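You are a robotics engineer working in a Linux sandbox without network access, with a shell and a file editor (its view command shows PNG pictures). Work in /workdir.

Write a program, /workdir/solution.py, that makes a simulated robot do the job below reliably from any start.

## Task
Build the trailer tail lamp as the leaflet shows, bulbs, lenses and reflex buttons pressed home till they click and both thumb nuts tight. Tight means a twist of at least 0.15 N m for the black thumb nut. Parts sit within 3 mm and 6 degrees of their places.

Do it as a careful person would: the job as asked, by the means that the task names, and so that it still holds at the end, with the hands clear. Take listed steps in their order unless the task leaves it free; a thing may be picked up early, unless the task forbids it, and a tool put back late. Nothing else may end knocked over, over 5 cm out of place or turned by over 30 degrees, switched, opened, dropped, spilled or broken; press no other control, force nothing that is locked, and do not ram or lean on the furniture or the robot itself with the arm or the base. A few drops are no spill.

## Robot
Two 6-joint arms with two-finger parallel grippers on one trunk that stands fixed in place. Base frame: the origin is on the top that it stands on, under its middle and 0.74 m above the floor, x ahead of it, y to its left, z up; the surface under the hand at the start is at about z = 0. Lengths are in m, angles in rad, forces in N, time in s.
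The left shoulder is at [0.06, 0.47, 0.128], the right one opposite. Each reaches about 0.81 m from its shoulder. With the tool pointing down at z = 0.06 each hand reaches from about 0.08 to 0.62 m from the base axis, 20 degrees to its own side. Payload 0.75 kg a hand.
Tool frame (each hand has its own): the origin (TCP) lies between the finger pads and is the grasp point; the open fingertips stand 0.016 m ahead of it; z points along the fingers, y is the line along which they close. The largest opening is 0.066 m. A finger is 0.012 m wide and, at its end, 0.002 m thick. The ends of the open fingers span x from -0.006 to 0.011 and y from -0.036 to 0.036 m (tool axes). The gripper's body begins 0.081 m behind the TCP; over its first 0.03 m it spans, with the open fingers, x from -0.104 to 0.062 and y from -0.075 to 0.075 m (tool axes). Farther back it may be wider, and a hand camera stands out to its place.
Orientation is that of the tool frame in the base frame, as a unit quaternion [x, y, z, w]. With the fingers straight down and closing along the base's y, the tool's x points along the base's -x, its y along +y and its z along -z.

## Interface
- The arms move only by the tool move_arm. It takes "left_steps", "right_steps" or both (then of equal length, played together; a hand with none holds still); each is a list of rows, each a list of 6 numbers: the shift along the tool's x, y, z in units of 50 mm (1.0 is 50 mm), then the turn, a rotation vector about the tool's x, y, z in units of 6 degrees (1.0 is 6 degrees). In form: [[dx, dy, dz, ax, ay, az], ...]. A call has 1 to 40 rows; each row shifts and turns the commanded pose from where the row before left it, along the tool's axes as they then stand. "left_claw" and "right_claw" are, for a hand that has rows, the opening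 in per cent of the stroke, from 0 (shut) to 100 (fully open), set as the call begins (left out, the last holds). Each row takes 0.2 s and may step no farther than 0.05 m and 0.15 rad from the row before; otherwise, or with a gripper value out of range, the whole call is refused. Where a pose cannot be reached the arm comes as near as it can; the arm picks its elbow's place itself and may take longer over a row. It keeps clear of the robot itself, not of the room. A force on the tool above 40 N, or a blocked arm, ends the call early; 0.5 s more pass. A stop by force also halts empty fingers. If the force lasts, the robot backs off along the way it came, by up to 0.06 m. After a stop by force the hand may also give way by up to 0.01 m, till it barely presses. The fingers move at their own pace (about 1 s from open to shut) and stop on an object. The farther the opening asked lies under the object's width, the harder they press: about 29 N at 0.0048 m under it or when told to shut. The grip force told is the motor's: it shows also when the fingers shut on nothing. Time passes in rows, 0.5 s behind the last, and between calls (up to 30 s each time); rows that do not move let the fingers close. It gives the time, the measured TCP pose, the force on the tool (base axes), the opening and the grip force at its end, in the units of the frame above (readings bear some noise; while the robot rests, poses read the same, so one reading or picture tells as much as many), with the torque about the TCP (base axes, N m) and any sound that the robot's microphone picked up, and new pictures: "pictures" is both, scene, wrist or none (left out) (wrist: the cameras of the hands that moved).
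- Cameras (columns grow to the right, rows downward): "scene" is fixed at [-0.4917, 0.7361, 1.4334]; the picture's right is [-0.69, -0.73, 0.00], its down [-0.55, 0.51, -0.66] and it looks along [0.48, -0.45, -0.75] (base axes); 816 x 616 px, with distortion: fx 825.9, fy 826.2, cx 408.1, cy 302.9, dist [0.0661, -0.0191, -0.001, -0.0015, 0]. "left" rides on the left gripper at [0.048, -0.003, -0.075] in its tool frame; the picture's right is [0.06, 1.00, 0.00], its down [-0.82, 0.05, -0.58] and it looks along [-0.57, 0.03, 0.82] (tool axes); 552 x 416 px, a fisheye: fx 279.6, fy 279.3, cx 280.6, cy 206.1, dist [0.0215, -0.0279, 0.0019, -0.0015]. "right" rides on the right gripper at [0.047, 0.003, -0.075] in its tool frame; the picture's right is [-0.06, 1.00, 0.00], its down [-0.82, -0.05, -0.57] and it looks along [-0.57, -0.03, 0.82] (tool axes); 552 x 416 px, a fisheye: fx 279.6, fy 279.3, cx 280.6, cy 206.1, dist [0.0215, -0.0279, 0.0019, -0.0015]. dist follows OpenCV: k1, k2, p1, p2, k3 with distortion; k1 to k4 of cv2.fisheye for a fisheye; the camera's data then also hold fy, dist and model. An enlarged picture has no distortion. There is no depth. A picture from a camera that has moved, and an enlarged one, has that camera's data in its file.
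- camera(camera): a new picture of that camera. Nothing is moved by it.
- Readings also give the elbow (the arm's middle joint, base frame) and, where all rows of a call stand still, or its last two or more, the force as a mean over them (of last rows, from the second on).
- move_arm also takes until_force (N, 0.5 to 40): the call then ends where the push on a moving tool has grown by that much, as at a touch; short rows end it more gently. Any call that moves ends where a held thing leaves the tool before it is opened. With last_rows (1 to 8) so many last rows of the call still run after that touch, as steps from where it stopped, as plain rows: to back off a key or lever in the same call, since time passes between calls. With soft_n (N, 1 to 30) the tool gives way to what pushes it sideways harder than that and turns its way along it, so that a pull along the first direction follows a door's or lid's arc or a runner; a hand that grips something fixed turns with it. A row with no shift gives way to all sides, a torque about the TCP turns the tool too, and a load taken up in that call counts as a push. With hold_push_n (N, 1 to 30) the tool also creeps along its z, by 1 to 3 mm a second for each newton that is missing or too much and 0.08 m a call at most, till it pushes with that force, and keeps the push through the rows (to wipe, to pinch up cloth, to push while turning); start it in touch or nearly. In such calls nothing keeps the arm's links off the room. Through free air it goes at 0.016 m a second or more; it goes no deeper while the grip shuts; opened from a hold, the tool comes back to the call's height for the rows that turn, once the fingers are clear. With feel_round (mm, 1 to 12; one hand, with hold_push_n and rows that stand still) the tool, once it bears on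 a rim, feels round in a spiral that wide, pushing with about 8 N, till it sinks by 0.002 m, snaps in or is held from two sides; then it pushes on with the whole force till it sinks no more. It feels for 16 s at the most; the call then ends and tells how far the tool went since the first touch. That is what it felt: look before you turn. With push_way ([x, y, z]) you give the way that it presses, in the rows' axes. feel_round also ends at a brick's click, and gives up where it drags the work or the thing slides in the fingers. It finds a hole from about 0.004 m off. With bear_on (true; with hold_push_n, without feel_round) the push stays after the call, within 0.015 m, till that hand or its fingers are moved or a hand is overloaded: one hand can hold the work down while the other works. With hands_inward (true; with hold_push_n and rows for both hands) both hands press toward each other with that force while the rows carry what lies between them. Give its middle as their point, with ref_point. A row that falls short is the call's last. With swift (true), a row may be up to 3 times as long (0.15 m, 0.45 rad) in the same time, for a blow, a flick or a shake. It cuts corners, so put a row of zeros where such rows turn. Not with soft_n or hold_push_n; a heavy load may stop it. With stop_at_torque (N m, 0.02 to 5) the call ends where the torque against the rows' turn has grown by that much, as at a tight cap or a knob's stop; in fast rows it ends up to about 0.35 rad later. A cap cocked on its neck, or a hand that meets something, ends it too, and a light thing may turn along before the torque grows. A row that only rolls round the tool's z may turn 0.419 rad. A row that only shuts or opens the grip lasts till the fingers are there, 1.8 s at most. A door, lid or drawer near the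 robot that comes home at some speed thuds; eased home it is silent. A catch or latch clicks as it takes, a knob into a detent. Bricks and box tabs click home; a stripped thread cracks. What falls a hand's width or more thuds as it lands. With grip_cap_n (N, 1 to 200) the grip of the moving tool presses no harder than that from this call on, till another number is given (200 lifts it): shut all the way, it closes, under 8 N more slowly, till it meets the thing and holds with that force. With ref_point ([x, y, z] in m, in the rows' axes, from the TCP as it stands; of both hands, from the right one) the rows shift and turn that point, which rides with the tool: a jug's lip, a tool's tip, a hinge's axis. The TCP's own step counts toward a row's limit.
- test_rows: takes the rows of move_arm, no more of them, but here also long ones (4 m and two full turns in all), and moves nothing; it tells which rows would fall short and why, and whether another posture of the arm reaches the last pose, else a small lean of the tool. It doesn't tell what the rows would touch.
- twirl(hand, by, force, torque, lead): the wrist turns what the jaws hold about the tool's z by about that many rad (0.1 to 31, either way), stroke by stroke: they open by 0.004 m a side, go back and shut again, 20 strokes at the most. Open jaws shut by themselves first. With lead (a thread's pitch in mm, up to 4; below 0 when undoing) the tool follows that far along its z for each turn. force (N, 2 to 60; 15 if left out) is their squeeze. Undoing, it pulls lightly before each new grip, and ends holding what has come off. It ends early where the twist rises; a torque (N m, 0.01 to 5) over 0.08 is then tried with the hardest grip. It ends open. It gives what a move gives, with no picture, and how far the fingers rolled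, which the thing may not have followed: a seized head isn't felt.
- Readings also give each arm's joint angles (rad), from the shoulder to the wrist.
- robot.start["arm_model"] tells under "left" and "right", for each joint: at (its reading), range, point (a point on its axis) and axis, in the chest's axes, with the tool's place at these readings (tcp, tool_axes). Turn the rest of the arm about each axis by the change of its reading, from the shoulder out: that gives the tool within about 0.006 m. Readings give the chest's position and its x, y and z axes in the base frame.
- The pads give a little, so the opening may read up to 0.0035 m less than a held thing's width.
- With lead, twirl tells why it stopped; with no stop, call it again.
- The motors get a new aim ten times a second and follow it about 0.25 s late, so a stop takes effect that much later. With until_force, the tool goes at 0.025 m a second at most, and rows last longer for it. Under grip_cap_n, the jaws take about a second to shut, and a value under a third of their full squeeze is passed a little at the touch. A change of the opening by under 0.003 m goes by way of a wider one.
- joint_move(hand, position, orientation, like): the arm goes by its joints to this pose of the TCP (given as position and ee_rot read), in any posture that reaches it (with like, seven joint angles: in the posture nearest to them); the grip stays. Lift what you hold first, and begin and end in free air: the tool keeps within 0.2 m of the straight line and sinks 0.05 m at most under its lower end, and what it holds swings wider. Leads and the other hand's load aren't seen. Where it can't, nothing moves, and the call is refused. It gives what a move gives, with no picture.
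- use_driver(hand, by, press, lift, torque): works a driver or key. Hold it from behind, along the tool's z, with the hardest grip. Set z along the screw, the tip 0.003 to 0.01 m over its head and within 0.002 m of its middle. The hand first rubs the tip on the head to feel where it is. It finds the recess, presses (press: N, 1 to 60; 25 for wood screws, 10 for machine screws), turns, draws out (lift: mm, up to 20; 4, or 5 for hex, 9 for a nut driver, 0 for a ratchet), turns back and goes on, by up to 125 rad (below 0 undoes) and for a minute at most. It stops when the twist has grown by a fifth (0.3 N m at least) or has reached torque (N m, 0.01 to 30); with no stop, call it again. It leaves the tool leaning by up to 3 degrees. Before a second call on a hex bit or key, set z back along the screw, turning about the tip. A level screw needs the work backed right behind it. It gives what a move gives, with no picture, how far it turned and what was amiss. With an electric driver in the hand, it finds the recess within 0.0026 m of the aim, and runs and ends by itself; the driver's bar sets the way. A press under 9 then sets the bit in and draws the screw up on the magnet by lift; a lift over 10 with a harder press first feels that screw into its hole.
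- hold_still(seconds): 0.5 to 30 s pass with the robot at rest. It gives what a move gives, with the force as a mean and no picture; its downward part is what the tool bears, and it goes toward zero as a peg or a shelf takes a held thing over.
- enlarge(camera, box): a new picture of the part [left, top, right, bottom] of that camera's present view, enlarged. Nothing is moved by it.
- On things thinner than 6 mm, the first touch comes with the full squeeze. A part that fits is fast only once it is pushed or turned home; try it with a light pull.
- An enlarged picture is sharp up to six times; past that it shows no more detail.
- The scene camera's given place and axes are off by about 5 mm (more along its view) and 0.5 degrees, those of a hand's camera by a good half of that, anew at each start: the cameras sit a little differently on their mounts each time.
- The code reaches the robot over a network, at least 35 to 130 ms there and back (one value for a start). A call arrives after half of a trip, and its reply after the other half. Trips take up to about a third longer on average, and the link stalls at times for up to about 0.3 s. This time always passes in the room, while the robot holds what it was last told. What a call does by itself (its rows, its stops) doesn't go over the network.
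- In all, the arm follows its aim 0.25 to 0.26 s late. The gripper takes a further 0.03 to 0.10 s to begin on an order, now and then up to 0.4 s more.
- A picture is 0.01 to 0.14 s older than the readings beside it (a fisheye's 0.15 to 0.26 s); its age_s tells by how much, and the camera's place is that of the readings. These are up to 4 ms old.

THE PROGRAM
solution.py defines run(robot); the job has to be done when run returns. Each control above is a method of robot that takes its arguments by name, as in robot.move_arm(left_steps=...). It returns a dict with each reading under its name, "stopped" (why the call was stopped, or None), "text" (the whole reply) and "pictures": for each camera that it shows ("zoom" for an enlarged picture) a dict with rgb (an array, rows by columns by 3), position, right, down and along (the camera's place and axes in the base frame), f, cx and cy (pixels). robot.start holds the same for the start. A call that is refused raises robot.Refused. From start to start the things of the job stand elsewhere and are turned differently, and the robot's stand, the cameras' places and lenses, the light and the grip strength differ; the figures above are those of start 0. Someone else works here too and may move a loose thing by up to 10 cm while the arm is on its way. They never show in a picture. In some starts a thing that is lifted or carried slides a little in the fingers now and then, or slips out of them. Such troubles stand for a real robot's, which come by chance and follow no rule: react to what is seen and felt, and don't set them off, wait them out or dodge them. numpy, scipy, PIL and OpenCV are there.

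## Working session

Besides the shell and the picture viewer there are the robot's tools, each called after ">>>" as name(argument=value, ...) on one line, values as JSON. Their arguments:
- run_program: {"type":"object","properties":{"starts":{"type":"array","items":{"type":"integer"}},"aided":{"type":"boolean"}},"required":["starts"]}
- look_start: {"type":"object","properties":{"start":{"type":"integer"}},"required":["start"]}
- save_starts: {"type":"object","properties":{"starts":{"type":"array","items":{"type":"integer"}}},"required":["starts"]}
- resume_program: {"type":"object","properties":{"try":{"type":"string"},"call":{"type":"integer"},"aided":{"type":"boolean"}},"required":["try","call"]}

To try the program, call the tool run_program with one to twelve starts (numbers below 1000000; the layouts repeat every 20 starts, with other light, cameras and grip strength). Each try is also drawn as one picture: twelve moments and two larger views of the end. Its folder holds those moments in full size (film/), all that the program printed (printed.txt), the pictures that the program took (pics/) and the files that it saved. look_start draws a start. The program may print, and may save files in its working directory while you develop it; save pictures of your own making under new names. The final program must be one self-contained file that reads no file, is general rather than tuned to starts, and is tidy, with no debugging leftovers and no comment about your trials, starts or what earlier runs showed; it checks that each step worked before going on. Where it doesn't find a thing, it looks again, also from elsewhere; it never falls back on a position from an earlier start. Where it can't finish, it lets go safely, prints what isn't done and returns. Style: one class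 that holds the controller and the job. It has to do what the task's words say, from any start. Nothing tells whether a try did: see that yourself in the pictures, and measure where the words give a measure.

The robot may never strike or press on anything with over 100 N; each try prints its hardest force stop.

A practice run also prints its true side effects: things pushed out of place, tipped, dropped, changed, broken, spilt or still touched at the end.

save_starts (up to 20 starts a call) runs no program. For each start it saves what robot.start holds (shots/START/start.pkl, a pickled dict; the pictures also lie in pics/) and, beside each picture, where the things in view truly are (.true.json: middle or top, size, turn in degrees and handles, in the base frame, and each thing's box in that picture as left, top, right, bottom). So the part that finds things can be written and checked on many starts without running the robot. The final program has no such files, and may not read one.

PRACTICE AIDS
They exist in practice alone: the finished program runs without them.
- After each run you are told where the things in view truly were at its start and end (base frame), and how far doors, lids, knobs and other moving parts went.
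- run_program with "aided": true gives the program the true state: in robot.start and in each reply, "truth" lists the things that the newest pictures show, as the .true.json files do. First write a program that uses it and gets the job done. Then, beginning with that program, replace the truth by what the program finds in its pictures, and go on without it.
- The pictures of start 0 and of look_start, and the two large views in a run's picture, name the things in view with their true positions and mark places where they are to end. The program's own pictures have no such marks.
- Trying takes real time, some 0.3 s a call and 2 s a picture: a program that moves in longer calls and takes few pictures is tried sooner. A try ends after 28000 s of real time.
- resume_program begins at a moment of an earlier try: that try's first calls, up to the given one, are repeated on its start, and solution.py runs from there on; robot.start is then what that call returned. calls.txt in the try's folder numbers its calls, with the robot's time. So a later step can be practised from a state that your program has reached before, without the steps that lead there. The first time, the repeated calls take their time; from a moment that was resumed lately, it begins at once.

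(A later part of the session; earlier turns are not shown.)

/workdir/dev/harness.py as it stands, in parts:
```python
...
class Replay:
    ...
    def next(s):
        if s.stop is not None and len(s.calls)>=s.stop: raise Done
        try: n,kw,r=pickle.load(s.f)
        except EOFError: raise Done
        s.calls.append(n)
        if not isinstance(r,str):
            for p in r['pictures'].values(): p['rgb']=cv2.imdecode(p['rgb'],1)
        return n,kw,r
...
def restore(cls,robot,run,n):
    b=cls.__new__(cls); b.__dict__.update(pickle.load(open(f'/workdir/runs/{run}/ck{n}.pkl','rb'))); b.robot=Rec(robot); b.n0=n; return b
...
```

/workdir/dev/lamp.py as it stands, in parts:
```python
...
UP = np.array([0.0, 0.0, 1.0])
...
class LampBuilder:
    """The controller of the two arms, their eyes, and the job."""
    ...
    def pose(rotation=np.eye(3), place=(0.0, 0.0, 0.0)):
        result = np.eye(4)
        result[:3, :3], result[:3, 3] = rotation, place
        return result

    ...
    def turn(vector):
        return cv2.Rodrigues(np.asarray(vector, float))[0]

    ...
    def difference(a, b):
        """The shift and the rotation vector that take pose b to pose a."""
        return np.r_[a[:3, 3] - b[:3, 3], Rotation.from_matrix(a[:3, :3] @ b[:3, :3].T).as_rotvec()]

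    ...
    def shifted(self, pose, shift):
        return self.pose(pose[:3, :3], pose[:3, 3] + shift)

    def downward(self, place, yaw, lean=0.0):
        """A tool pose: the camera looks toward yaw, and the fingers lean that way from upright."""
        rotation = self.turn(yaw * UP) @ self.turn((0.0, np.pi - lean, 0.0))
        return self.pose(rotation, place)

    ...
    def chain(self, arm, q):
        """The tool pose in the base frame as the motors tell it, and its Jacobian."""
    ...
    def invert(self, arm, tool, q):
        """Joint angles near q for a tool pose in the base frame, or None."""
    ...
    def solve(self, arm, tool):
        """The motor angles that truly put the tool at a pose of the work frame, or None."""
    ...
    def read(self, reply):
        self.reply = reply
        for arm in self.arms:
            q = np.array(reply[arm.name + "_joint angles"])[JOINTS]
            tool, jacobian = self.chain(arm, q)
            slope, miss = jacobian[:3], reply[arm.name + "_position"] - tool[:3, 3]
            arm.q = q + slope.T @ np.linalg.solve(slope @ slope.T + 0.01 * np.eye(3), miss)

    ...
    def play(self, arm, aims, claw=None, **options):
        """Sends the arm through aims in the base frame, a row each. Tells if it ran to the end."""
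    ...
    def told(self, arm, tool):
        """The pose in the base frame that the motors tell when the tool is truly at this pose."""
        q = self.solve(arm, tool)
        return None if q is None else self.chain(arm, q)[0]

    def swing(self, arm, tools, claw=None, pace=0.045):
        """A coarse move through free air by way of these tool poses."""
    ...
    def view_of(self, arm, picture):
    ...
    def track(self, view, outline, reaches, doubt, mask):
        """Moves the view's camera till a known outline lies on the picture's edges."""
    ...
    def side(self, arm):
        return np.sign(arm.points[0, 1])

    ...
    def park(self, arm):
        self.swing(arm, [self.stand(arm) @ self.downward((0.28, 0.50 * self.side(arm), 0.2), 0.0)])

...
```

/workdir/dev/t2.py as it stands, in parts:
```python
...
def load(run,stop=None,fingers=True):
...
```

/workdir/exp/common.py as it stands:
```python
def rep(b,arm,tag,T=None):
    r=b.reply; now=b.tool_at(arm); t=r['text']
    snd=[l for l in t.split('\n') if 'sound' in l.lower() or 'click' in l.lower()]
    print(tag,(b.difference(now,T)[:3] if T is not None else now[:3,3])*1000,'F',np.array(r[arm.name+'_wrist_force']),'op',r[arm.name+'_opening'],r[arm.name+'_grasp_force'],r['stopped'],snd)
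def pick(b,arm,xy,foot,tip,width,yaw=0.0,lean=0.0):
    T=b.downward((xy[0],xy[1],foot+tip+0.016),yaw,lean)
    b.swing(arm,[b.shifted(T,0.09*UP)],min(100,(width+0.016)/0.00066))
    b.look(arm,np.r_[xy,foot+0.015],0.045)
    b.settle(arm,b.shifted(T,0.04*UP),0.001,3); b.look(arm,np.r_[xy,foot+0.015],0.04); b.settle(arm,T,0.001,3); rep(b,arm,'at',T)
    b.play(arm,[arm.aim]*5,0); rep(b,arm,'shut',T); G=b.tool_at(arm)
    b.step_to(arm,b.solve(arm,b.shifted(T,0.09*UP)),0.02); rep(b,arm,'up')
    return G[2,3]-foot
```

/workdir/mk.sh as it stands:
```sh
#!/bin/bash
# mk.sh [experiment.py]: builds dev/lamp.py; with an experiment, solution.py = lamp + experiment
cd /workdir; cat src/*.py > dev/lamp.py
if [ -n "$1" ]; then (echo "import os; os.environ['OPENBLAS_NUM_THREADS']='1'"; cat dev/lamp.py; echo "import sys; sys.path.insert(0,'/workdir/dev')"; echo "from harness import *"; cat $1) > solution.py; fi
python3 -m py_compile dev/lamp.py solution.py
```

View /workdir/pics/m.png

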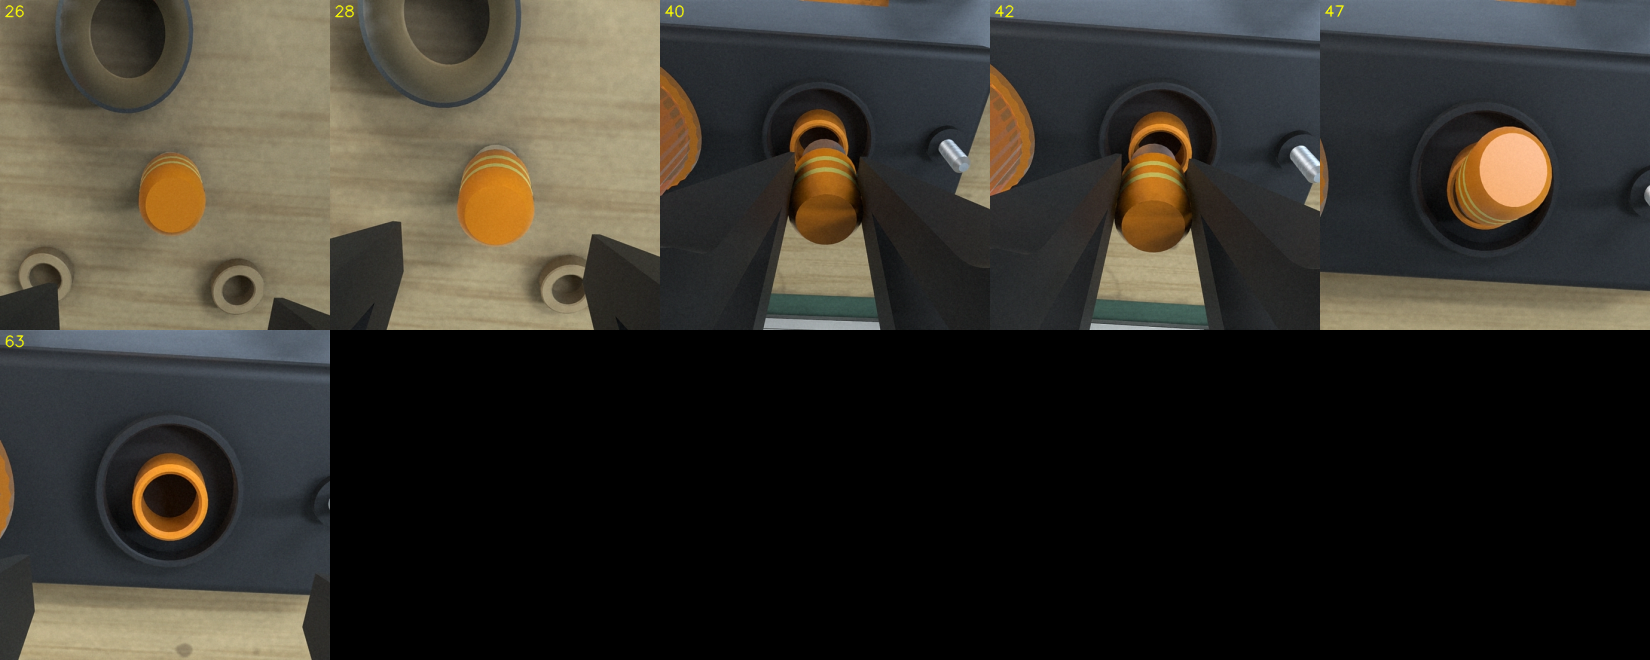

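View /workdir/runs/012_start5/film.png

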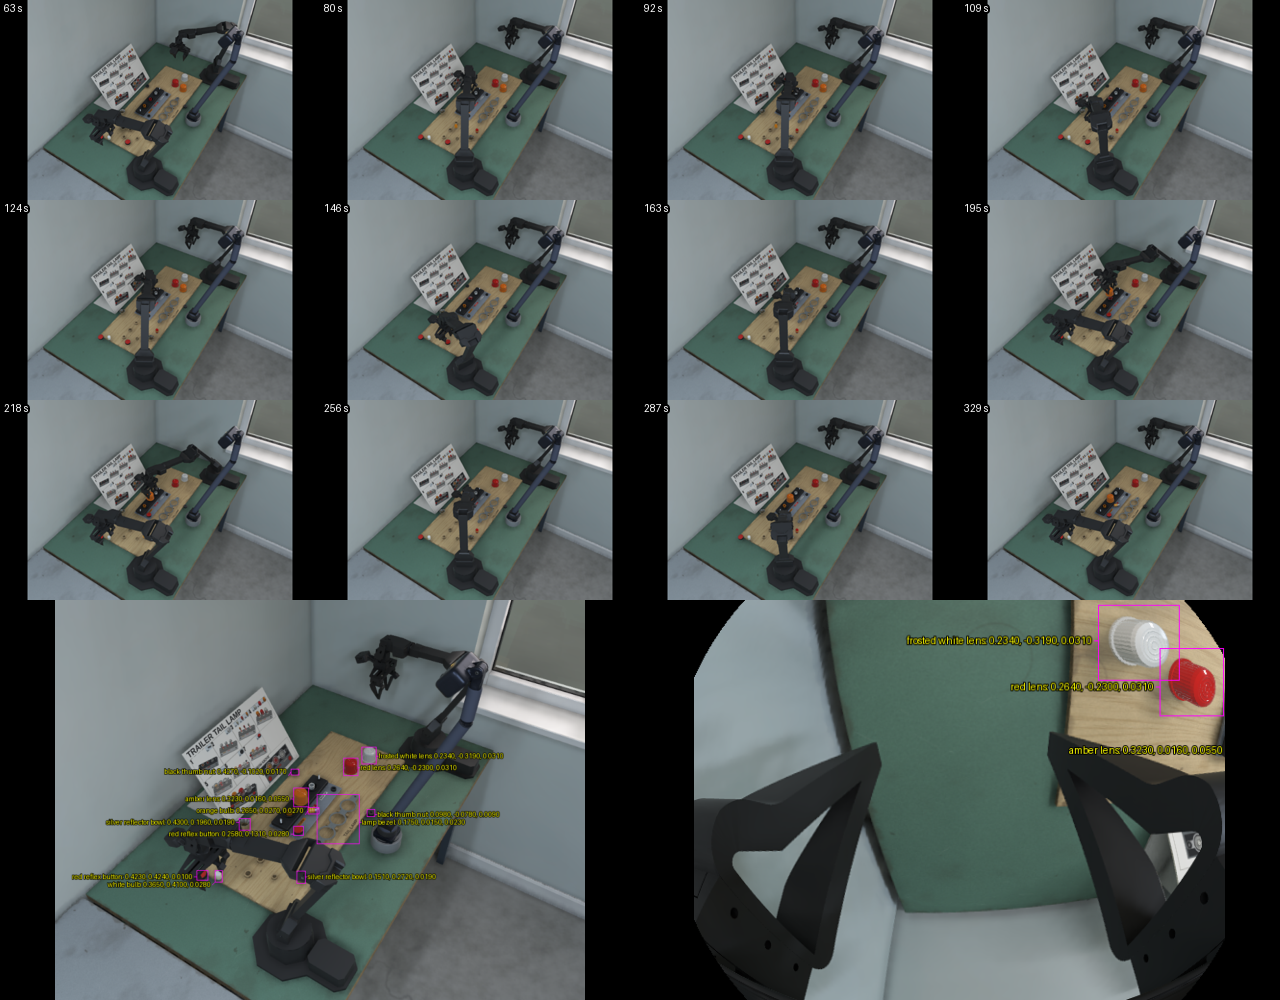

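```bash
cd /workdir; python3 - <<'E'
import sys,re; sys.path.insert(0,'dev')
from harness import *; from lamp import *
for run in ('011_start5','012_start5'):
  R=Replay('runs/'+run); seen=set()
  try:
    while 1:
      n,k,r=R.next()
      if 'heard' in r['text']: print(len(R.calls),r['heard'],r['left_position'],r['left_wrist_force'],r['right_position'],r['right_wrist_force'])
  except Done: pass
import types
b=LampBuilder.__new__(LampBuilder); b.__dict__.update(pickle.load(open('runs/010_start5/ck53.pkl','rb')))
for run in ('011_start5','012_start5'):
  R=Replay('runs/'+run)
  try:
    while 1:
      n,k,r=R.next()
      if 'left_position' in r: b.read(r)
      if n=='enlarge':
        a=b.arms[k['camera']=='right']; v=b.view_of(a,r['pictures']['zoom']); c=v.camera
        if abs(c[1,3])>0.14: continue
        f=b.track(v,b.housing_outline,(30,20,12,8,5,4),np.diag([0.002**2]*2+[0.0003**2]+[0.0005**2]*3),v.free)
        print(run,len(R.calls),'%.2f %d'%(f.share,f.count),b.difference(v.camera,c)*1000)
  except Done: pass
E
```

```text
88 snap [0.2587, 0.1241, 0.0437] [0.6, 0.8, 15.6] [0.2871, -0.4944, 0.1949] [-0.1, 0.5, 0.2]
011_start5 16 0.60 29 [ 0.08  0.16 -0.71 -0.05  0.23 -0.  ]
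011_start5 25 0.73 34 [ 0.04  0.24  0.24 -0.01 -0.05  0.  ]
011_start5 30 0.61 26 [ 0.05 -0.11 -0.5  -0.07  0.24  0.11]
011_start5 44 0.74 24 [-0.32  0.9   0.03  0.   -0.01 -0.02]
011_start5 58 0.89 8 [ 0.15 -0.    0.    0.   -0.   -0.01]
011_start5 63 0.65 28 [-0.14 -0.53 -0.55 -0.06  0.24  0.08]
011_start5 80 0.40 8 [-0.64  3.12  0.01  0.02  0.    0.  ]
011_start5 92 0.29 4 [ 0.75  2.74  0.03  0.02 -0.01  0.  ]
011_start5 97 0.58 26 [-0.96  2.03  0.18  0.01 -0.05 -0.01]
011_start5 115 0.33 20 [-0.3  -0.94 -0.14  0.01  0.01 -0.01]
011_start5 138 0.20 8 [ 0.04 -0.3  -0.03 -0.    0.    0.  ]
011_start5 143 0.35 15 [-0.04 -0.56 -0.41  0.01  0.04  0.01]
012_start5 40 0.65 27 [-0.67  0.93 -0.07  0.    0.03 -0.01]
012_start5 42 0.63 19 [-0.29  1.63 -0.17  0.01  0.14  0.01]
012_start5 47 0.64 30 [-0.4   0.31 -0.82  0.01  0.11 -0.1 ]
012_start5 63 0.84 32 [ 2.32 -1.36 -0.35  0.01  0.13 -0.07]
```

```bash
cd /workdir; cat exp/common.py > exp/e5.py; cat >> exp/e5.py <<'E'
def run(robot):
    b=restore(LampBuilder,robot,'010_start5',53); rng=np.random.default_rng(1); log=[]
    for arm in b.arms:
        s=b.side(arm)
        T=b.told(arm,b.downward((0.0,0.2*s,0.2),0))
        r=b.robot.joint_move(hand=arm.name,position=list(T[:3,3]),orientation=list(Rotation.from_matrix(T[:3,:3]).as_quat())); b.read(r); arm.aim=T
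        print([l for l in r['text'].split('\n') if 'left_' not in l and 'right_' not in l], b.difference(b.chain(arm,arm.q)[0],T)*1000)
        def go(qs,tag):
            q0=arm.q.copy(); b.play(arm,[b.chain(arm,q)[0] for q in qs]); log.append((arm.name,tag,q0,np.array(qs),arm.q.copy(),b.reply[arm.name+'_wrist_force']))
        for p,yaw in (((0.024,0.0,0.13),0),((0.024,0.072*s,0.13),-1.0*s),((-0.04,0.116*s,0.10),-1.57*s)):
            T=b.downward(p,yaw); b.swing(arm,[b.shifted(T,0.03*UP)])
            Q=lambda z: b.solve(arm,b.shifted(T,z*UP))
            for pace in (0.002,0.005,0.01):
                for rep_ in range(3):
                    go([Q(0.04)]*2,'up')
                    go([Q(z) for z in np.arange(0.04-pace,-1e-6,-pace)],'down%d'%(pace*1000))
                    go([Q(z) for z in np.arange(-pace,-0.01-1e-6,-pace)],'more%d'%(pace*1000))
        b.park(arm)
    pickle.dump(log,open('log.pkl','wb'))
E
./mk.sh exp/e5.py
```

```text
(no output)
```

>>> resume_program(try="010_start5", call=53)

```text
start 5: the program crashed; ended at 213 s after 88 calls; force stops 0; side effects: none; picture: runs/013_start5/film.png
truly, at the start (base frame, m): silver reflector bowl middle [0.346, 0.296, 0.019], turned -8.0 degrees; silver reflector bowl middle [0.151, 0.272, 0.019], turned -150.0 degrees; silver reflector bowl middle [0.43, 0.196, 0.019], turned -5.0 degrees; lamp bezel middle [0.175, 0.015, 0.023], turned -90.0 degrees; orange bulb middle [0.277, 0.253, 0.028], turned -72.0 degrees; amber lens middle [0.19, -0.215, 0.031], turned -177.0 degrees; red bulb middle [0.145, 0.212, 0.028], turned -95.0 degrees; red lens middle [0.264, -0.23, 0.031], turned 76.0 degrees; white bulb middle [0.365, 0.41, 0.028], turned -23.0 degrees; frosted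 white lens middle [0.234, -0.319, 0.031], turned -175.0 degrees; black thumb nut middle [0.098, -0.078, 0.009], turned 38.0 degrees; red reflex button middle [0.255, 0.371, 0.019], turned -26.0 degrees; black thumb nut middle [0.427, -0.102, 0.017], turned -179.0 degrees; red reflex button middle [0.423, 0.424, 0.01], turned -79.0 degrees; tail lamp housing middle [0.3, 0.015, 0.032], turned -90.0 degrees; tail lamp job board middle [0.275, 0.015, 0.011], turned -90.0 degrees
truly, at the end (base frame, m): silver reflector bowl middle [0.346, 0.296, 0.019], turned -8.0 degrees; silver reflector bowl middle [0.151, 0.272, 0.019], turned -150.0 degrees; silver reflector bowl middle [0.43, 0.196, 0.019], turned -5.0 degrees; lamp bezel middle [0.175, 0.015, 0.023], turned -90.0 degrees; orange bulb middle [0.277, 0.253, 0.028], turned -72.0 degrees; amber lens middle [0.19, -0.215, 0.031], turned -177.0 degrees; red bulb middle [0.145, 0.212, 0.028], turned -95.0 degrees; red lens middle [0.264, -0.23, 0.031], turned 76.0 degrees; white bulb middle [0.365, 0.41, 0.028], turned -23.0 degrees; frosted white lens middle [0.234, -0.319, 0.031], turned -175.0 degrees; black thumb nut middle [0.098, -0.078, 0.009], turned 38.0 degrees; red reflex button middle [0.255, 0.371, 0.019], turned -26.0 degrees; black thumb nut middle [0.427, -0.102, 0.017], turned -179.0 degrees; red reflex button middle [0.423, 0.424, 0.01], turned -79.0 degrees; tail lamp housing middle [0.3, 0.015, 0.032], turned -90.0 degrees; tail lamp job board middle [0.275, 0.015, 0.011], turned -90.0 degrees
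['time_s: 68.6', 'chest position: [-0.0001, 0.0, 0.1281]', 'chest axes: [[1.0, 0.0, 0.0], [0.0, 1.0, 0.0], [0.0, 0.0, 1.0]]'] [-1.59  3.27 -5.69 13.03 12.94  3.79]
['time_s: 210.6', 'chest position: [-0.0001, 0.0, 0.1281]', 'chest axes: [[1.0, 0.0, 0.0], [0.0, 1.0, 0.0], [0.0, 0.0, 1.0]]'] [-1.19 -2.87 -4.28 -7.81  9.59 -0.26]
Traceback (most recent call last):
  File "solution.py", line 662, in run
    go([Q(0.04)]*2,'up')
    ~~^^^^^^^^^^^^^^^^^^
  File "solution.py", line 656, in go
    q0=arm.q.copy(); b.play(arm,[b.chain(arm,q)[0] for q in qs]); log.append((arm.name,tag,q0,np.array(qs),arm.q.copy(),b.reply[arm.name+'_wrist_force']))
                                 ~~~~~~~^^^^^^^
  File "solution.py", line 102, in chain
    rotation = self.turn(arm.axes[i] * (q[i] - arm.zero[i]))
                                        ~^^^
TypeError: 'NoneType' object is not subscriptable
```

```bash
cd /workdir; cat > dev/t5.py <<'E'
import sys; sys.path.insert(0,'/workdir/dev')
from harness import *; from lamp import *
b=LampBuilder.__new__(LampBuilder); b.__dict__.update(pickle.load(open('runs/010_start5/ck53.pkl','rb')))
R=Replay(sys.argv[1]); a=b.arms[0]
try:
  while 1:
    n,k,r=R.next()
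    if n=='joint_move':
        if k['hand']!='left': break
        a.aim=b.pose(Rotation.from_quat(k['orientation']).as_matrix(),k['position'])
    elif n=='move_arm':
        for row in k['left_steps']: a.aim=a.aim@b.pose(b.turn(np.radians(6*np.array(row[3:]))),0.05*np.array(row[:3]))
    q0=a.q.copy(); b.read(r); qc=b.invert(a,a.aim,a.q)
    if n=='move_arm': print('%2d rows %5.1f'%(len(k['left_steps']),k['left_steps'][-1][2]*50),'err',b.difference(b.chain(a,a.q)[0],a.aim)[:3]*1000,'lag',np.round((qc-a.q)*1000),'moved',np.round((a.q-q0)*1000))
except Done: pass
E
python3 dev/t5.py runs/013_start5
```

```text
 6 rows   0.0 err [ 1.4   1.38 -9.09] lag [  3. -11. -11.   1.   6.   4.] moved [ 226.  676. -855.   -0.  175.  222.]
 2 rows   0.0 err [ 1.23  1.07 -8.68] lag [  3. -11.  -9.   0.   4.   4.] moved [  0.   6. -46.   0.  40.   0.]
20 rows   2.0 err [ -0.21   1.38 -15.76] lag [  0. -25.  -9.   2.   3.  -1.] moved [   3.    2.  153.   -2. -141.    5.]
 5 rows   2.0 err [ -0.82   2.45 -16.26] lag [ -0. -23. -14.   3.   5.  -3.] moved [  0.  -1.  36.  -1. -34.   2.]
 2 rows   0.0 err [ -1.15   2.47 -15.88] lag [ -0. -10. -34.   2.  14.  -3.] moved [  -0.   -2. -165.    1.  165.   -0.]
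20 rows   2.0 err [ -1.21   2.43 -17.48] lag [ -1. -23. -18.   2.   6.  -3.] moved [   1.    1.  138.   -1. -135.    0.]
 5 rows   2.0 err [ -1.52   2.97 -17.38] lag [ -1. -22. -20.   2.   7.  -3.] moved [  0.   0.  33.   0. -33.  -0.]
 2 rows   0.0 err [ -2.16   4.34 -20.28] lag [ -1.  -9. -52.   3.  20.  -3.] moved [  -0.   -3. -153.   -0.  162.    0.]
20 rows   2.0 err [ -2.01   3.45 -19.33] lag [ -1. -21. -27.   2.  10.  -3.] moved [   1.    1.  129.    0. -133.   -0.]
 5 rows   2.0 err [ -2.03   4.09 -18.56] lag [ -0. -19. -28.   2.  11.  -3.] moved [ -0.  -1.  32.  -0. -33.  -0.]
 2 rows   0.0 err [ -1.89   3.88 -17.59] lag [ -1.  -6. -48.   3.  19.  -3.] moved [  -0.   -3. -166.   -0.  167.   -0.]
 8 rows   5.0 err [ -1.71   2.84 -17.17] lag [ -1. -19. -23.   2.   9.  -3.] moved [   1.    2.  129.    0. -132.    0.]
 2 rows   5.0 err [ -1.52   2.97 -15.17] lag [ -1. -18. -18.   2.   5.  -3.] moved [ -0.   0.  26.  -0. -29.   0.]
 2 rows   0.0 err [ -1.97   3.66 -17.48] lag [ -1.  -6. -48.   2.  20.  -1.] moved [  -0.   -2. -155.   -0.  160.   -2.]
 8 rows   5.0 err [ -1.52   3.04 -16.56] lag [ -1. -18. -23.   2.   9.  -1.] moved [   0.    1.  129.    0. -131.    0.]
 2 rows   5.0 err [ -2.12   3.78 -17.06] lag [ -1. -17. -27.   2.  10.  -1.] moved [  0.   0.  35.   0. -34.  -0.]
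 2 rows   0.0 err [ -3.15   4.75 -22.41] lag [ -2.  -4. -67.   2.  30.  -3.] moved [   0.   -2. -145.    0.  155.    2.]
 8 rows   5.0 err [ -1.62   1.82 -14.46] lag [ -2. -17. -19.   3.   8.  -1.] moved [   1.    1.  106.   -1. -121.   -2.]
 2 rows   5.0 err [ -2.03   2.66 -14.17] lag [ -2. -15. -20.   3.   7.  -3.] moved [ -0.  -0.  33.  -0. -31.   2.]
 2 rows   0.0 err [ -2.1    2.48 -13.78] lag [ -2.  -4. -39.   3.  17.  -3.] moved [  -0.   -1. -166.   -0.  165.   -0.]
 4 rows  10.0 err [ -2.32   2.33 -15.96] lag [ -3. -17. -23.   2.  10.  -5.] moved [   1.    1.  138.    0. -135.    2.]
 1 rows  10.0 err [ -2.64   3.19 -16.07] lag [ -2. -15. -27.   2.  11.  -5.] moved [ -0.  -0.  34.  -0. -33.  -0.]
 2 rows   0.0 err [ -2.58   3.45 -14.89] lag [ -2.  -3. -44.   3.  16.  -5.] moved [  -1.   -2. -168.   -0.  169.    0.]
 4 rows  10.0 err [ -1.91   1.44 -13.57] lag [ -3. -16. -16.   2.   7.  -5.] moved [   1.    2.  126.    0. -133.   -0.]
 1 rows  10.0 err [ -2.13   2.67 -15.07] lag [ -2. -15. -23.   3.  10.  -5.] moved [ -1.   0.  38.  -0. -36.   0.]
 2 rows   0.0 err [ -2.54   3.55 -16.49] lag [ -2.  -3. -50.   2.  21.  -3.] moved [  -1.   -2. -159.    1.  164.   -2.]
 4 rows  10.0 err [ -2.34   3.64 -18.05] lag [ -2. -16. -32.   3.  14.  -1.] moved [   0.    1.  137.   -1. -136.   -2.]
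 1 rows  10.0 err [ -2.05   2.8  -14.05] lag [ -2. -14. -22.   3.   8.  -1.] moved [  0.  -0.  20.   0. -27.  -0.]
 9 rows  -0.0 err [ -2.43   0.83 -18.95] lag [ -4. -30. -16.   2.   5.  -8.] moved [  -75.  -242.   286.     0.   -30. -1070.]
 2 rows   0.0 err [ -4.14   3.3  -23.82] lag [ -4. -32. -30.   1.   4.  -7.] moved [  0.  -1. -15.   0.  33.  -1.]
20 rows   2.0 err [-1.49  3.38 -9.8 ] lag [  1. -14. -10.   1.  -5.  -3.] moved [  -5.   -1.   89.    1. -116.   -4.]
 5 rows   2.0 err [-1.59  3.37 -7.52] lag [  1.  -8. -12.   1.  -1.   6.] moved [  0.   0.  26.   0. -33.  -9.]
 2 rows   0.0 err [ -1.41   3.99 -20.34] lag [  2. -29. -23.   1.   1.   7.] moved [  -1.   -2. -122.   -0.  153.   -1.]
20 rows   2.0 err [ -1.23   4.62 -11.09] lag [  3. -12. -18.   1.   1.   6.] moved [  -1.   -0.  104.   -0. -126.    1.]
 5 rows   2.0 err [-0.8   3.95 -6.21] lag [  3.  -5. -13.   1.  -2.   6.] moved [  0.  -0.  18.   0. -27.  -0.]
 2 rows   0.0 err [ -1.63   5.39 -23.25] lag [  3. -28. -35.   1.   8.   6.] moved [  -1.   -0. -111.   -0.  146.    0.]
20 rows   2.0 err [ -0.73   5.88 -11.69] lag [  6. -10. -24.  -0.   5.   7.] moved [  -3.   -2.   98.    2. -122.   -1.]
 5 rows   2.0 err [ 0.27  5.47 -6.92] lag [  7.  -3. -19.  -0.   3.   7.] moved [ -1.  -0.  18.   0. -28.  -0.]
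 2 rows   0.0 err [ -0.31   7.21 -23.54] lag [  8. -24. -42.   1.  13.  11.] moved [  -1.   -2. -110.   -2.  145.   -4.]
 8 rows   5.0 err [ 0.69  5.7  -8.5 ] lag [  8.  -8. -17.  -1.  -0.  11.] moved [  -0.    0.   84.    2. -112.    0.]
 2 rows   5.0 err [ 0.61  5.65 -5.82] lag [  8.  -1. -18.  -1.   2.  11.] moved [  0.   0.  25.   0. -32.  -0.]
 2 rows   0.0 err [  0.84   6.83 -21.72] lag [ 10. -23. -36.  -1.  12.  14.] moved [  -2.   -1. -114.   -0.  146.   -3.]
 8 rows   5.0 err [ 1.36  6.6  -8.99] lag [ 10.  -6. -20.  -0.   3.  14.] moved [  -0.   -1.   93.   -0. -116.    0.]
 2 rows   5.0 err [ 1.58  5.58 -4.9 ] lag [ 10.  -0. -16.  -1.   3.  14.] moved [  1.   1.  19.   0. -30.  -0.]
 2 rows   0.0 err [  0.57   6.81 -20.93] lag [  9. -22. -35.  -1.   9.  13.] moved [  -0.   -0. -114.   -0.  149.    1.]
 8 rows   5.0 err [ 1.18  6.01 -9.08] lag [ 10.  -6. -21.  -1.   5.  14.] moved [   0.    0.   95.    0. -121.   -1.]
 2 rows   5.0 err [ 1.19  6.32 -5.71] lag [ 10.   1. -20.  -0.   4.  14.] moved [ -0.  -0.  23.  -0. -29.   0.]
 2 rows   0.0 err [  0.76   7.28 -21.75] lag [ 10. -21. -41.  -0.  15.  13.] moved [  -1.   -2. -112.    0.  144.    1.]
 4 rows  10.0 err [ 1.7   5.48 -7.09] lag [ 10.  -5. -16.  -1.   2.  14.] moved [   1.    1.   84.    0. -113.   -1.]
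 1 rows  10.0 err [ 1.6   5.55 -3.72] lag [ 10.   1. -14.  -1.   0.  14.] moved [  0.   0.  22.   0. -28.  -0.]
 2 rows   0.0 err [  1.19   6.26 -20.44] lag [ 10. -21. -36.  -1.  14.  13.] moved [  -0.   -1. -111.   -0.  141.    1.]
 4 rows  10.0 err [ 1.19  6.18 -8.89] lag [ 10.  -5. -22.  -1.   6.  14.] moved [   0.    0.   96.    0. -117.   -1.]
 1 rows  10.0 err [ 0.98  6.34 -5.71] lag [  9.   2. -22.  -0.   5.  14.] moved [  0.   0.  23.  -0. -29.   0.]
 2 rows   0.0 err [  1.48   5.87 -18.65] lag [ 10. -21. -30.  -1.  11.  13.] moved [  -1.   -1. -124.    0.  150.    1.]
 4 rows  10.0 err [ 1.69  5.48 -7.18] lag [ 10.  -5. -16.  -1.   2.  14.] moved [   0.    1.   95.    0. -117.   -1.]
 1 rows  10.0 err [ 1.79  5.45 -4.11] lag [ 10.   2. -17.  -1.   4.  14.] moved [ -0.  -0.  24.  -0. -32.   0.]
 6 rows   0.0 err [  3.9    6.68 -13.94] lag [ 15. -24. -16.   4.   5.  11.] moved [  68. -215.  317.   -4.  -78. -494.]
 2 rows  -0.0 err [  1.    10.31 -18.92] lag [ 14. -20. -39.   3.  13.  11.] moved [  1. -13.  -0.   0.  23.  -0.]
20 rows   2.0 err [ 3.05  5.43 -1.56] lag [ 12.   6. -14.   3.   6.  12.] moved [   2.   14.   60.    0. -118.   -2.]
 5 rows   2.0 err [ 3.48  5.08 -0.82] lag [ 12.   5. -10.   4.   2.  12.] moved [ -0.  14.  14.  -0. -27.  -0.]
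 2 rows  -0.0 err [  0.19   8.81 -18.7 ] lag [ 10. -24. -32.   3.   8.  11.] moved [  2. -24. -81.  -0. 150.   2.]
20 rows   2.0 err [ 2.34  4.67 -1.76] lag [  9.   3. -11.   4.   2.  10.] moved [   1.   13.   63.   -0. -119.    0.]
 5 rows   2.0 err [ 2.85  3.69 -1.98] lag [ 9. -1. -6.  4.  0. 10.] moved [  0.  17.  13.   0. -30.   0.]
 2 rows  -0.0 err [  1.4    6.61 -19.42] lag [ 10. -32. -24.   3.   8.  11.] moved [ -1. -22. -85.   0. 148.  -0.]
20 rows   2.0 err [ 2.27  3.69 -2.18] lag [ 8.  0. -8.  3.  2. 10.] moved [   2.    8.   69.    0. -119.   -0.]
 5 rows   2.0 err [ 2.38  3.59 -2.3 ] lag [ 8. -1. -7.  3.  2.  9.] moved [ -0.  13.  18.  -0. -31.   1.]
 2 rows  -0.0 err [ -0.3    8.11 -19.52] lag [  8. -25. -34.   3.  12.  10.] moved [ -0. -29. -77.  -0. 146.  -0.]
 8 rows   5.0 err [ 1.75  3.07 -2.38] lag [ 6. -2. -5.  4. -0.  9.] moved [   2.   18.   56.   -0. -113.    0.]
 2 rows   5.0 err [ 2.26  2.46 -1.6 ] lag [ 6. -3. -1.  4. -3.  9.] moved [ -0.  14.  14.  -0. -28.   0.]
 2 rows  -0.0 err [  0.29   5.93 -18.12] lag [  7. -32. -19.   3.   2.  11.] moved [ -1. -24. -85.   1. 151.  -1.]
 8 rows   5.0 err [ 2.16  1.98 -2.17] lag [ 6. -5. -0.  4. -2. 10.] moved [   1.   14.   66.   -0. -121.   -0.]
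 2 rows   5.0 err [ 1.48  2.98 -2.31] lag [ 5. -2. -6.  4.  0. 10.] moved [  0.   9.  24.   0. -33.  -0.]
 2 rows  -0.0 err [ -0.3    6.6  -22.32] lag [  5. -34. -31.   5.  15.  13.] moved [ -0. -21. -78.  -2. 141.  -2.]
 8 rows   5.0 err [ 2.15  2.09 -2.27] lag [ 6. -5. -1.  4. -2. 12.] moved [  -0.   12.   54.    2. -108.    0.]
 2 rows   5.0 err [ 2.07  2.28 -1.6 ] lag [ 6. -4. -1.  4. -3. 10.] moved [  0.  11.  19.   0. -30.   2.]
 2 rows  -0.0 err [  0.09   3.93 -20.02] lag [  3. -39. -16.   5.   6.  11.] moved [  3. -17. -88.  -2. 148.  -0.]
 4 rows   9.9 err [ 1.54  0.61 -2.76] lag [ 2. -9.  3.  6. -2. 10.] moved [   1.   10.   66.   -0. -118.    0.]
 1 rows   9.9 err [ 1.07  1.57 -1.92] lag [ 2. -5. -0.  6. -3. 10.] moved [ -0.   8.  21.  -0. -30.  -0.]
 2 rows  -0.0 err [ -0.88   5.21 -18.84] lag [  2. -33. -20.   5.   3.  11.] moved [ -1. -24. -84.   1. 150.  -0.]
 4 rows   9.9 err [ 1.56  1.42 -1.24] lag [ 3. -4.  2.  5. -5. 10.] moved [  -0.   11.   63.   -0. -118.    0.]
 1 rows   9.9 err [ 1.3   1.58 -1.52] lag [ 2. -5.  1.  5. -5. 10.] moved [  0.  13.  19.   0. -31.  -0.]
 2 rows  -0.0 err [ -0.2    4.7  -19.92] lag [  3. -37. -18.   5.   5.  11.] moved [ -1. -21. -83.  -0. 146.   0.]
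 4 rows   9.9 err [ 1.27  1.61 -1.84] lag [ 2. -4. -0.  5. -3. 10.] moved [   1.    8.   67.    0. -118.   -0.]
 1 rows   9.9 err [ 1.28  1.71 -1.88] lag [ 3. -4. -1.  5. -2. 10.] moved [ -0.  12.  19.  -0. -31.   0.]
18 rows   0.0 err [ 7.5   1.   -4.06] lag [ -6. -34.  12.   7.  12.  11.] moved [-1186.  -615.   303.    -6.   311.   382.]
```

```bash
cd /workdir; cat > dev/t5.py <<'E'
import sys; sys.path.insert(0,'/workdir/dev')
from harness import *; from lamp import *
b=LampBuilder.__new__(LampBuilder); b.__dict__.update(pickle.load(open('runs/010_start5/ck53.pkl','rb')))
def go(f,show=False):
  R=Replay('runs/013_start5'); a=b.arms[0]; out=[]
  try:
    while 1:
      n,k,r=R.next()
      if n=='joint_move':
        if k['hand']!='left': break
        a.aim=b.pose(Rotation.from_quat(k['orientation']).as_matrix(),k['position'])
      elif n=='move_arm':
        for row in k['left_steps']:
            row=f(np.array(row)); a.aim=a.aim@b.pose(b.turn(np.radians(6*row[3:])),0.05*row[:3])
      q0=a.q.copy(); b.read(r); qc=b.invert(a,a.aim,a.q)
      if n=='move_arm':
        out.append(qc-a.q)
        if show: print('%2d rows %5.1f'%(len(k['left_steps']),k['left_steps'][-1][2]*50),'err',b.difference(b.chain(a,a.q)[0],a.aim)[:3]*1000,'lag',np.round((qc-a.q)*1000))
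  except Done: pass
  return np.array(out)*1000
if __name__=='__main__':
  for name,f in [('none',lambda r:r)]+[('round%d'%d,lambda r,d=d:np.round(r,d)) for d in (1,2,3,4)]+[('dead%g'%d,lambda r,d=d:r*(np.abs(r)>d)) for d in (0.001,0.002,0.005,0.01,0.02)]:
    o=go(f); print(name,o.mean(0),o.std(0))
E
python3 dev/t5.py; python3 - <<'E'
import sys; sys.path.insert(0,'/workdir/dev')
from harness import *
R=Replay('/workdir/runs/013_start5'); np.set_printoptions(precision=4)
for i in range(36):
    n,k,r=R.next()
    if i in (3,4,5,34,35): print(np.array(k['left_steps'])[:2])
E
```

```text
none [  3.98 -13.01 -20.36   2.21   6.13   5.86] [ 5.02 11.05 14.23  1.92  6.63  6.99]
[[ 0.0016  0.0012  0.04   -0.0001 -0.0001  0.0016]
 [ 0.0016  0.0012  0.04   -0.0001 -0.0001  0.0016]]
[[0.0016 0.0011 0.0399 0.0001 0.0001 0.0013]
 [0.0016 0.0011 0.0399 0.0001 0.0001 0.0013]]
[[-0.0405 -0.0284 -0.9993 -0.      0.0001 -0.0359]
 [ 0.     -0.      0.     -0.     -0.      0.    ]]
[[ 0.0017 -0.0009  0.0399  0.0001 -0.      0.0013]
 [ 0.0017 -0.0009  0.0399  0.0001 -0.      0.0013]]
[[ 0.0017 -0.001   0.0399  0.0003 -0.0001  0.0012]
 [ 0.0017 -0.001   0.0399  0.0003 -0.0001  0.0012]]Traceback (most recent call last):
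  File "/workdir/dev/t5.py", line 23, in <module>
    o=go(f); print(name,o.mean(0),o.std(0))
  File "/workdir/dev/t5.py", line 17, in go
    out.append(qc-a.q)
               ~~^~~~
TypeError: unsupported operand type(s) for -: 'NoneType' and 'float'
```

```bash
cd /workdir; sed -i 's/for d in (1,2,3,4)/for d in (2,3,4)/; s/        out.append(qc-a.q)/        if qc is None: break\n        out.append(qc-a.q)/' dev/t5.py; python3 dev/t5.py
```

```text
none [  3.98 -13.01 -20.36   2.21   6.13   5.86] [ 5.02 11.05 14.23  1.92  6.63  6.99]
round2 [ -16.5    54.65 -120.33    0.36   36.96   21.99] [16.94 31.24 38.77  4.59 15.85 20.35]
round3 [  7.15 -14.83 -13.4    0.26   1.72  12.54] [ 5.72 11.6  14.75  1.86  7.65  9.89]
round4 [  3.98 -12.84 -20.5    2.23   6.11   5.82] [ 5.08 11.06 14.3   1.93  6.69  7.04]
dead0.001 [  1.87 -10.04 -24.79  -1.46   8.41   4.95] [ 3.23 11.93 12.06  3.28  5.75  7.42]
dead0.002 [ -5.22  28.51 -86.15  -1.68  30.58  16.77] [ 8.53 20.28 24.36  3.86  9.58 15.32]
dead0.005 [ -17.13   62.65 -140.78    0.24   50.22   20.01] [19.32 35.38 46.44  3.11 17.04 22.32]
dead0.01 [ -19.65   84.1  -174.89    0.11   60.67   24.01] [24.22 49.92 67.99  1.3  23.45 28.89]
dead0.02 [ -18.03   88.65 -181.52   -4.47   69.87   26.23] [22.74 49.02 67.73  2.17 24.54 27.64]
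```

```bash
cd /workdir; cat exp/common.py > exp/e6.py; cat >> exp/e6.py <<'E'
def run(robot):
    b=restore(LampBuilder,robot,'010_start5',53); arm=b.arms[0]
    T=b.told(arm,b.downward((0.024,0.072,0.17),0)); qc=b.invert(arm,T,arm.q)
    def show(tag,r):
        b.read(r); print('%-8s'%tag,r['time_s'],b.difference(b.chain(arm,arm.q)[0],T)[:3]*1000,np.round((qc-arm.q)*1000))
    def sync(): show('joint',b.robot.joint_move(hand=arm.name,position=list(T[:3,3]),orientation=list(Rotation.from_matrix(T[:3,:3]).as_quat())))
    def rows(tag,R): show(tag,b.robot.move_arm(left_steps=R,pictures='none'))
    Z=[0,0,0,0,0,0]
    sync(); rows('0',[Z]); rows('0',[Z]); rows('0',[Z])
    for i in range(4):
        rows('up',[[0,0,-0.04,0,0,0]]*20); rows('down',[[0,0,0.04,0,0,0]]*20); rows('0',[Z])
    sync(); rows('0',[Z])
    for i in range(4):
        rows('up',[[0,0,-0.8,0,0,0]]); rows('0',[Z]); rows('down',[[0,0,0.04,0,0,0]]*20); rows('0',[Z])
    sync(); rows('0',[Z])
    for i in range(4):
        rows('updown',[[0,0,-0.8,0,0,0],Z,Z,Z]+[[0,0,0.1,0,0,0]]*8); rows('0',[Z])
    sync(); rows('0',[Z])
    for i in range(4):
        rows('wig',[[0,0,-0.4,0,0,0],Z,[0,0,0.8,0,0,0],Z,[0,0,-0.4,0,0,0]]); rows('0',[Z])
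    sync(); show('hold',b.robot.hold_still(seconds=2)); sync(); show('hold',b.robot.hold_still(seconds=2))
E
./mk.sh exp/e6.py
```

```text
(no output)
```

>>> resume_program(try="010_start5", call=53)

```text
start 5: the program ran to its end; ended at 174 s after 58 calls; force stops 0; side effects: none; picture: runs/014_start5/film.png
truly, at the start (base frame, m): silver reflector bowl middle [0.346, 0.296, 0.019], turned -8.0 degrees; silver reflector bowl middle [0.151, 0.272, 0.019], turned -150.0 degrees; silver reflector bowl middle [0.43, 0.196, 0.019], turned -5.0 degrees; lamp bezel middle [0.175, 0.015, 0.023], turned -90.0 degrees; orange bulb middle [0.277, 0.253, 0.028], turned -72.0 degrees; amber lens middle [0.19, -0.215, 0.031], turned -177.0 degrees; red bulb middle [0.145, 0.212, 0.028], turned -95.0 degrees; red lens middle [0.264, -0.23, 0.031], turned 76.0 degrees; white bulb middle [0.365, 0.41, 0.028], turned -23.0 degrees; frosted white lens middle [0.234, -0.319, 0.031], turned -175.0 degrees; black thumb nut middle [0.098, -0.078, 0.009], turned 38.0 degrees; red reflex button middle [0.255, 0.371, 0.019], turned -26.0 degrees; black thumb nut middle [0.427, -0.102, 0.017], turned -179.0 degrees; red reflex button middle [0.423, 0.424, 0.01], turned -79.0 degrees; tail lamp housing middle [0.3, 0.015, 0.032], turned -90.0 degrees; tail lamp job board middle [0.275, 0.015, 0.011], turned -90.0 degrees
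truly, at the end (base frame, m): silver reflector bowl middle [0.346, 0.296, 0.019], turned -8.0 degrees; silver reflector bowl middle [0.151, 0.272, 0.019], turned -150.0 degrees; silver reflector bowl middle [0.43, 0.196, 0.019], turned -5.0 degrees; lamp bezel middle [0.175, 0.015, 0.023], turned -90.0 degrees; orange bulb middle [0.277, 0.253, 0.028], turned -72.0 degrees; amber lens middle [0.19, -0.215, 0.031], turned -177.0 degrees; red bulb middle [0.145, 0.212, 0.028], turned -95.0 degrees; red lens middle [0.264, -0.23, 0.031], turned 76.0 degrees; white bulb middle [0.365, 0.41, 0.028], turned -23.0 degrees; frosted white lens middle [0.234, -0.319, 0.031], turned -175.0 degrees; black thumb nut middle [0.098, -0.078, 0.009], turned 38.0 degrees; red reflex button middle [0.255, 0.371, 0.019], turned -26.0 degrees; black thumb nut middle [0.427, -0.102, 0.017], turned -179.0 degrees; red reflex button middle [0.423, 0.424, 0.01], turned -79.0 degrees; tail lamp housing middle [0.3, 0.015, 0.032], turned -90.0 degrees; tail lamp job board middle [0.275, 0.015, 0.011], turned -90.0 degrees
  2.  -4.  -1.]
up       119.9 [-1.63  1.48 26.87] [  -2.  -10.  106.    2. -121.   -1.]
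0        120.7 [-1.73  1.4  28.97] [  -2.  -11.  113.    2. -128.   -1.]
down     125.2 [-0.43 -0.51 -4.54] [ -2. -12.   4.   2.  -5.  -1.]
0        126.0 [-0.53 -0.6  -4.95] [ -3. -12.   2.   2.  -3.  -1.]
up       126.8 [-2.25  2.02 24.08] [  -3.  -11.   98.    2. -118.   -1.]
0        127.5 [-2.23  2.19 25.68] [  -2.  -11.  103.    2. -123.   -1.]
down     132.1 [-0.73 -0.4  -5.54] [ -3. -12.   0.   2.  -3.  -1.]
0        133.0 [-0.82 -0.22 -6.04] [ -3. -12.  -2.   2.  -2.  -1.]
up       133.7 [-1.72  1.18 24.55] [  -3.  -11.  100.    2. -115.   -1.]
0        134.5 [-1.71  1.46 25.65] [  -2.  -11.  103.    2. -119.   -1.]
down     139.1 [-0.63 -0.12 -5.64] [ -2. -12.   0.   2.  -4.  -1.]
0        139.8 [-0.62 -0.03 -5.83] [ -2. -12.  -0.   2.  -4.  -1.]
joint    140.6 [-0.64  0.1  -6.04] [ -2. -12.  -1.   2.  -3.  -1.]
0        141.4 [-0.64  0.1  -6.14] [ -2. -12.  -1.   2.  -3.  -1.]
updown   144.3 [-0.45 -0.19 -5.33] [ -2. -12.   2.   2.  -5.  -1.]
0        145.1 [-0.53 -0.12 -5.83] [ -2. -12.   0.   2.  -3.  -1.]
updown   148.1 [-0.24 -0.42 -5.66] [ -2. -13.   2.   2.  -3.  -1.]
0        148.8 [-0.32 -0.35 -5.96] [ -2. -13.   0.   2.  -2.  -1.]
updown   151.8 [-0.14 -0.51 -5.56] [ -2. -13.   2.   2.  -3.  -1.]
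0        152.6 [-0.22 -0.34 -6.06] [ -2. -13.   0.   2.  -2.  -1.]
updown   155.5 [-0.33 -0.42 -5.35] [ -2. -14.   3.   2.  -6.  -1.]
0        156.3 [-0.33 -0.33 -5.76] [ -2. -13.   1.   2.  -4.  -1.]
joint    157.1 [-0.42 -0.24 -5.95] [ -2. -13.   1.   2.  -4.  -1.]
0        157.8 [-0.43 -0.13 -6.15] [ -2. -13.   0.   2.  -4.  -1.]
wig      159.4 [  0.07   1.8  -12.61] [  1. -16. -16.   2.   8.  -1.]
0        160.2 [  0.05   1.83 -12.12] [  1. -16. -15.   2.   7.  -1.]
wig      161.7 [ -0.62   2.59 -14.13] [  1. -15. -23.   2.  11.  -1.]
0        162.5 [ -0.24   2.41 -13.23] [  2. -16. -19.   2.   8.  -1.]
wig      164.1 [ -0.48   1.86 -12.75] [  1. -17. -17.   2.   7.  -1.]
0        164.8 [ -0.41   1.71 -12.14] [  1. -17. -14.   2.   4.  -1.]
wig      166.4 [  0.01   0.98 -12.14] [  0. -19. -11.   2.   5.  -1.]
0        167.2 [ -0.01   1.01 -11.63] [  0. -19.  -9.   2.   2.  -1.]
joint    168.0 [ -0.11   0.82 -11.34] [  0. -19.  -8.   1.   2.  -1.]
hold     170.5 [ -0.11   0.82 -11.25] [  0. -19.  -8.   1.   2.  -1.]
joint    171.3 [ -0.11   0.82 -11.25] [  0. -19.  -8.   1.   2.  -1.]
hold     173.8 [ -0.12   0.84 -11.21] [  0. -18.  -9.   1.   2.  -1.]
```

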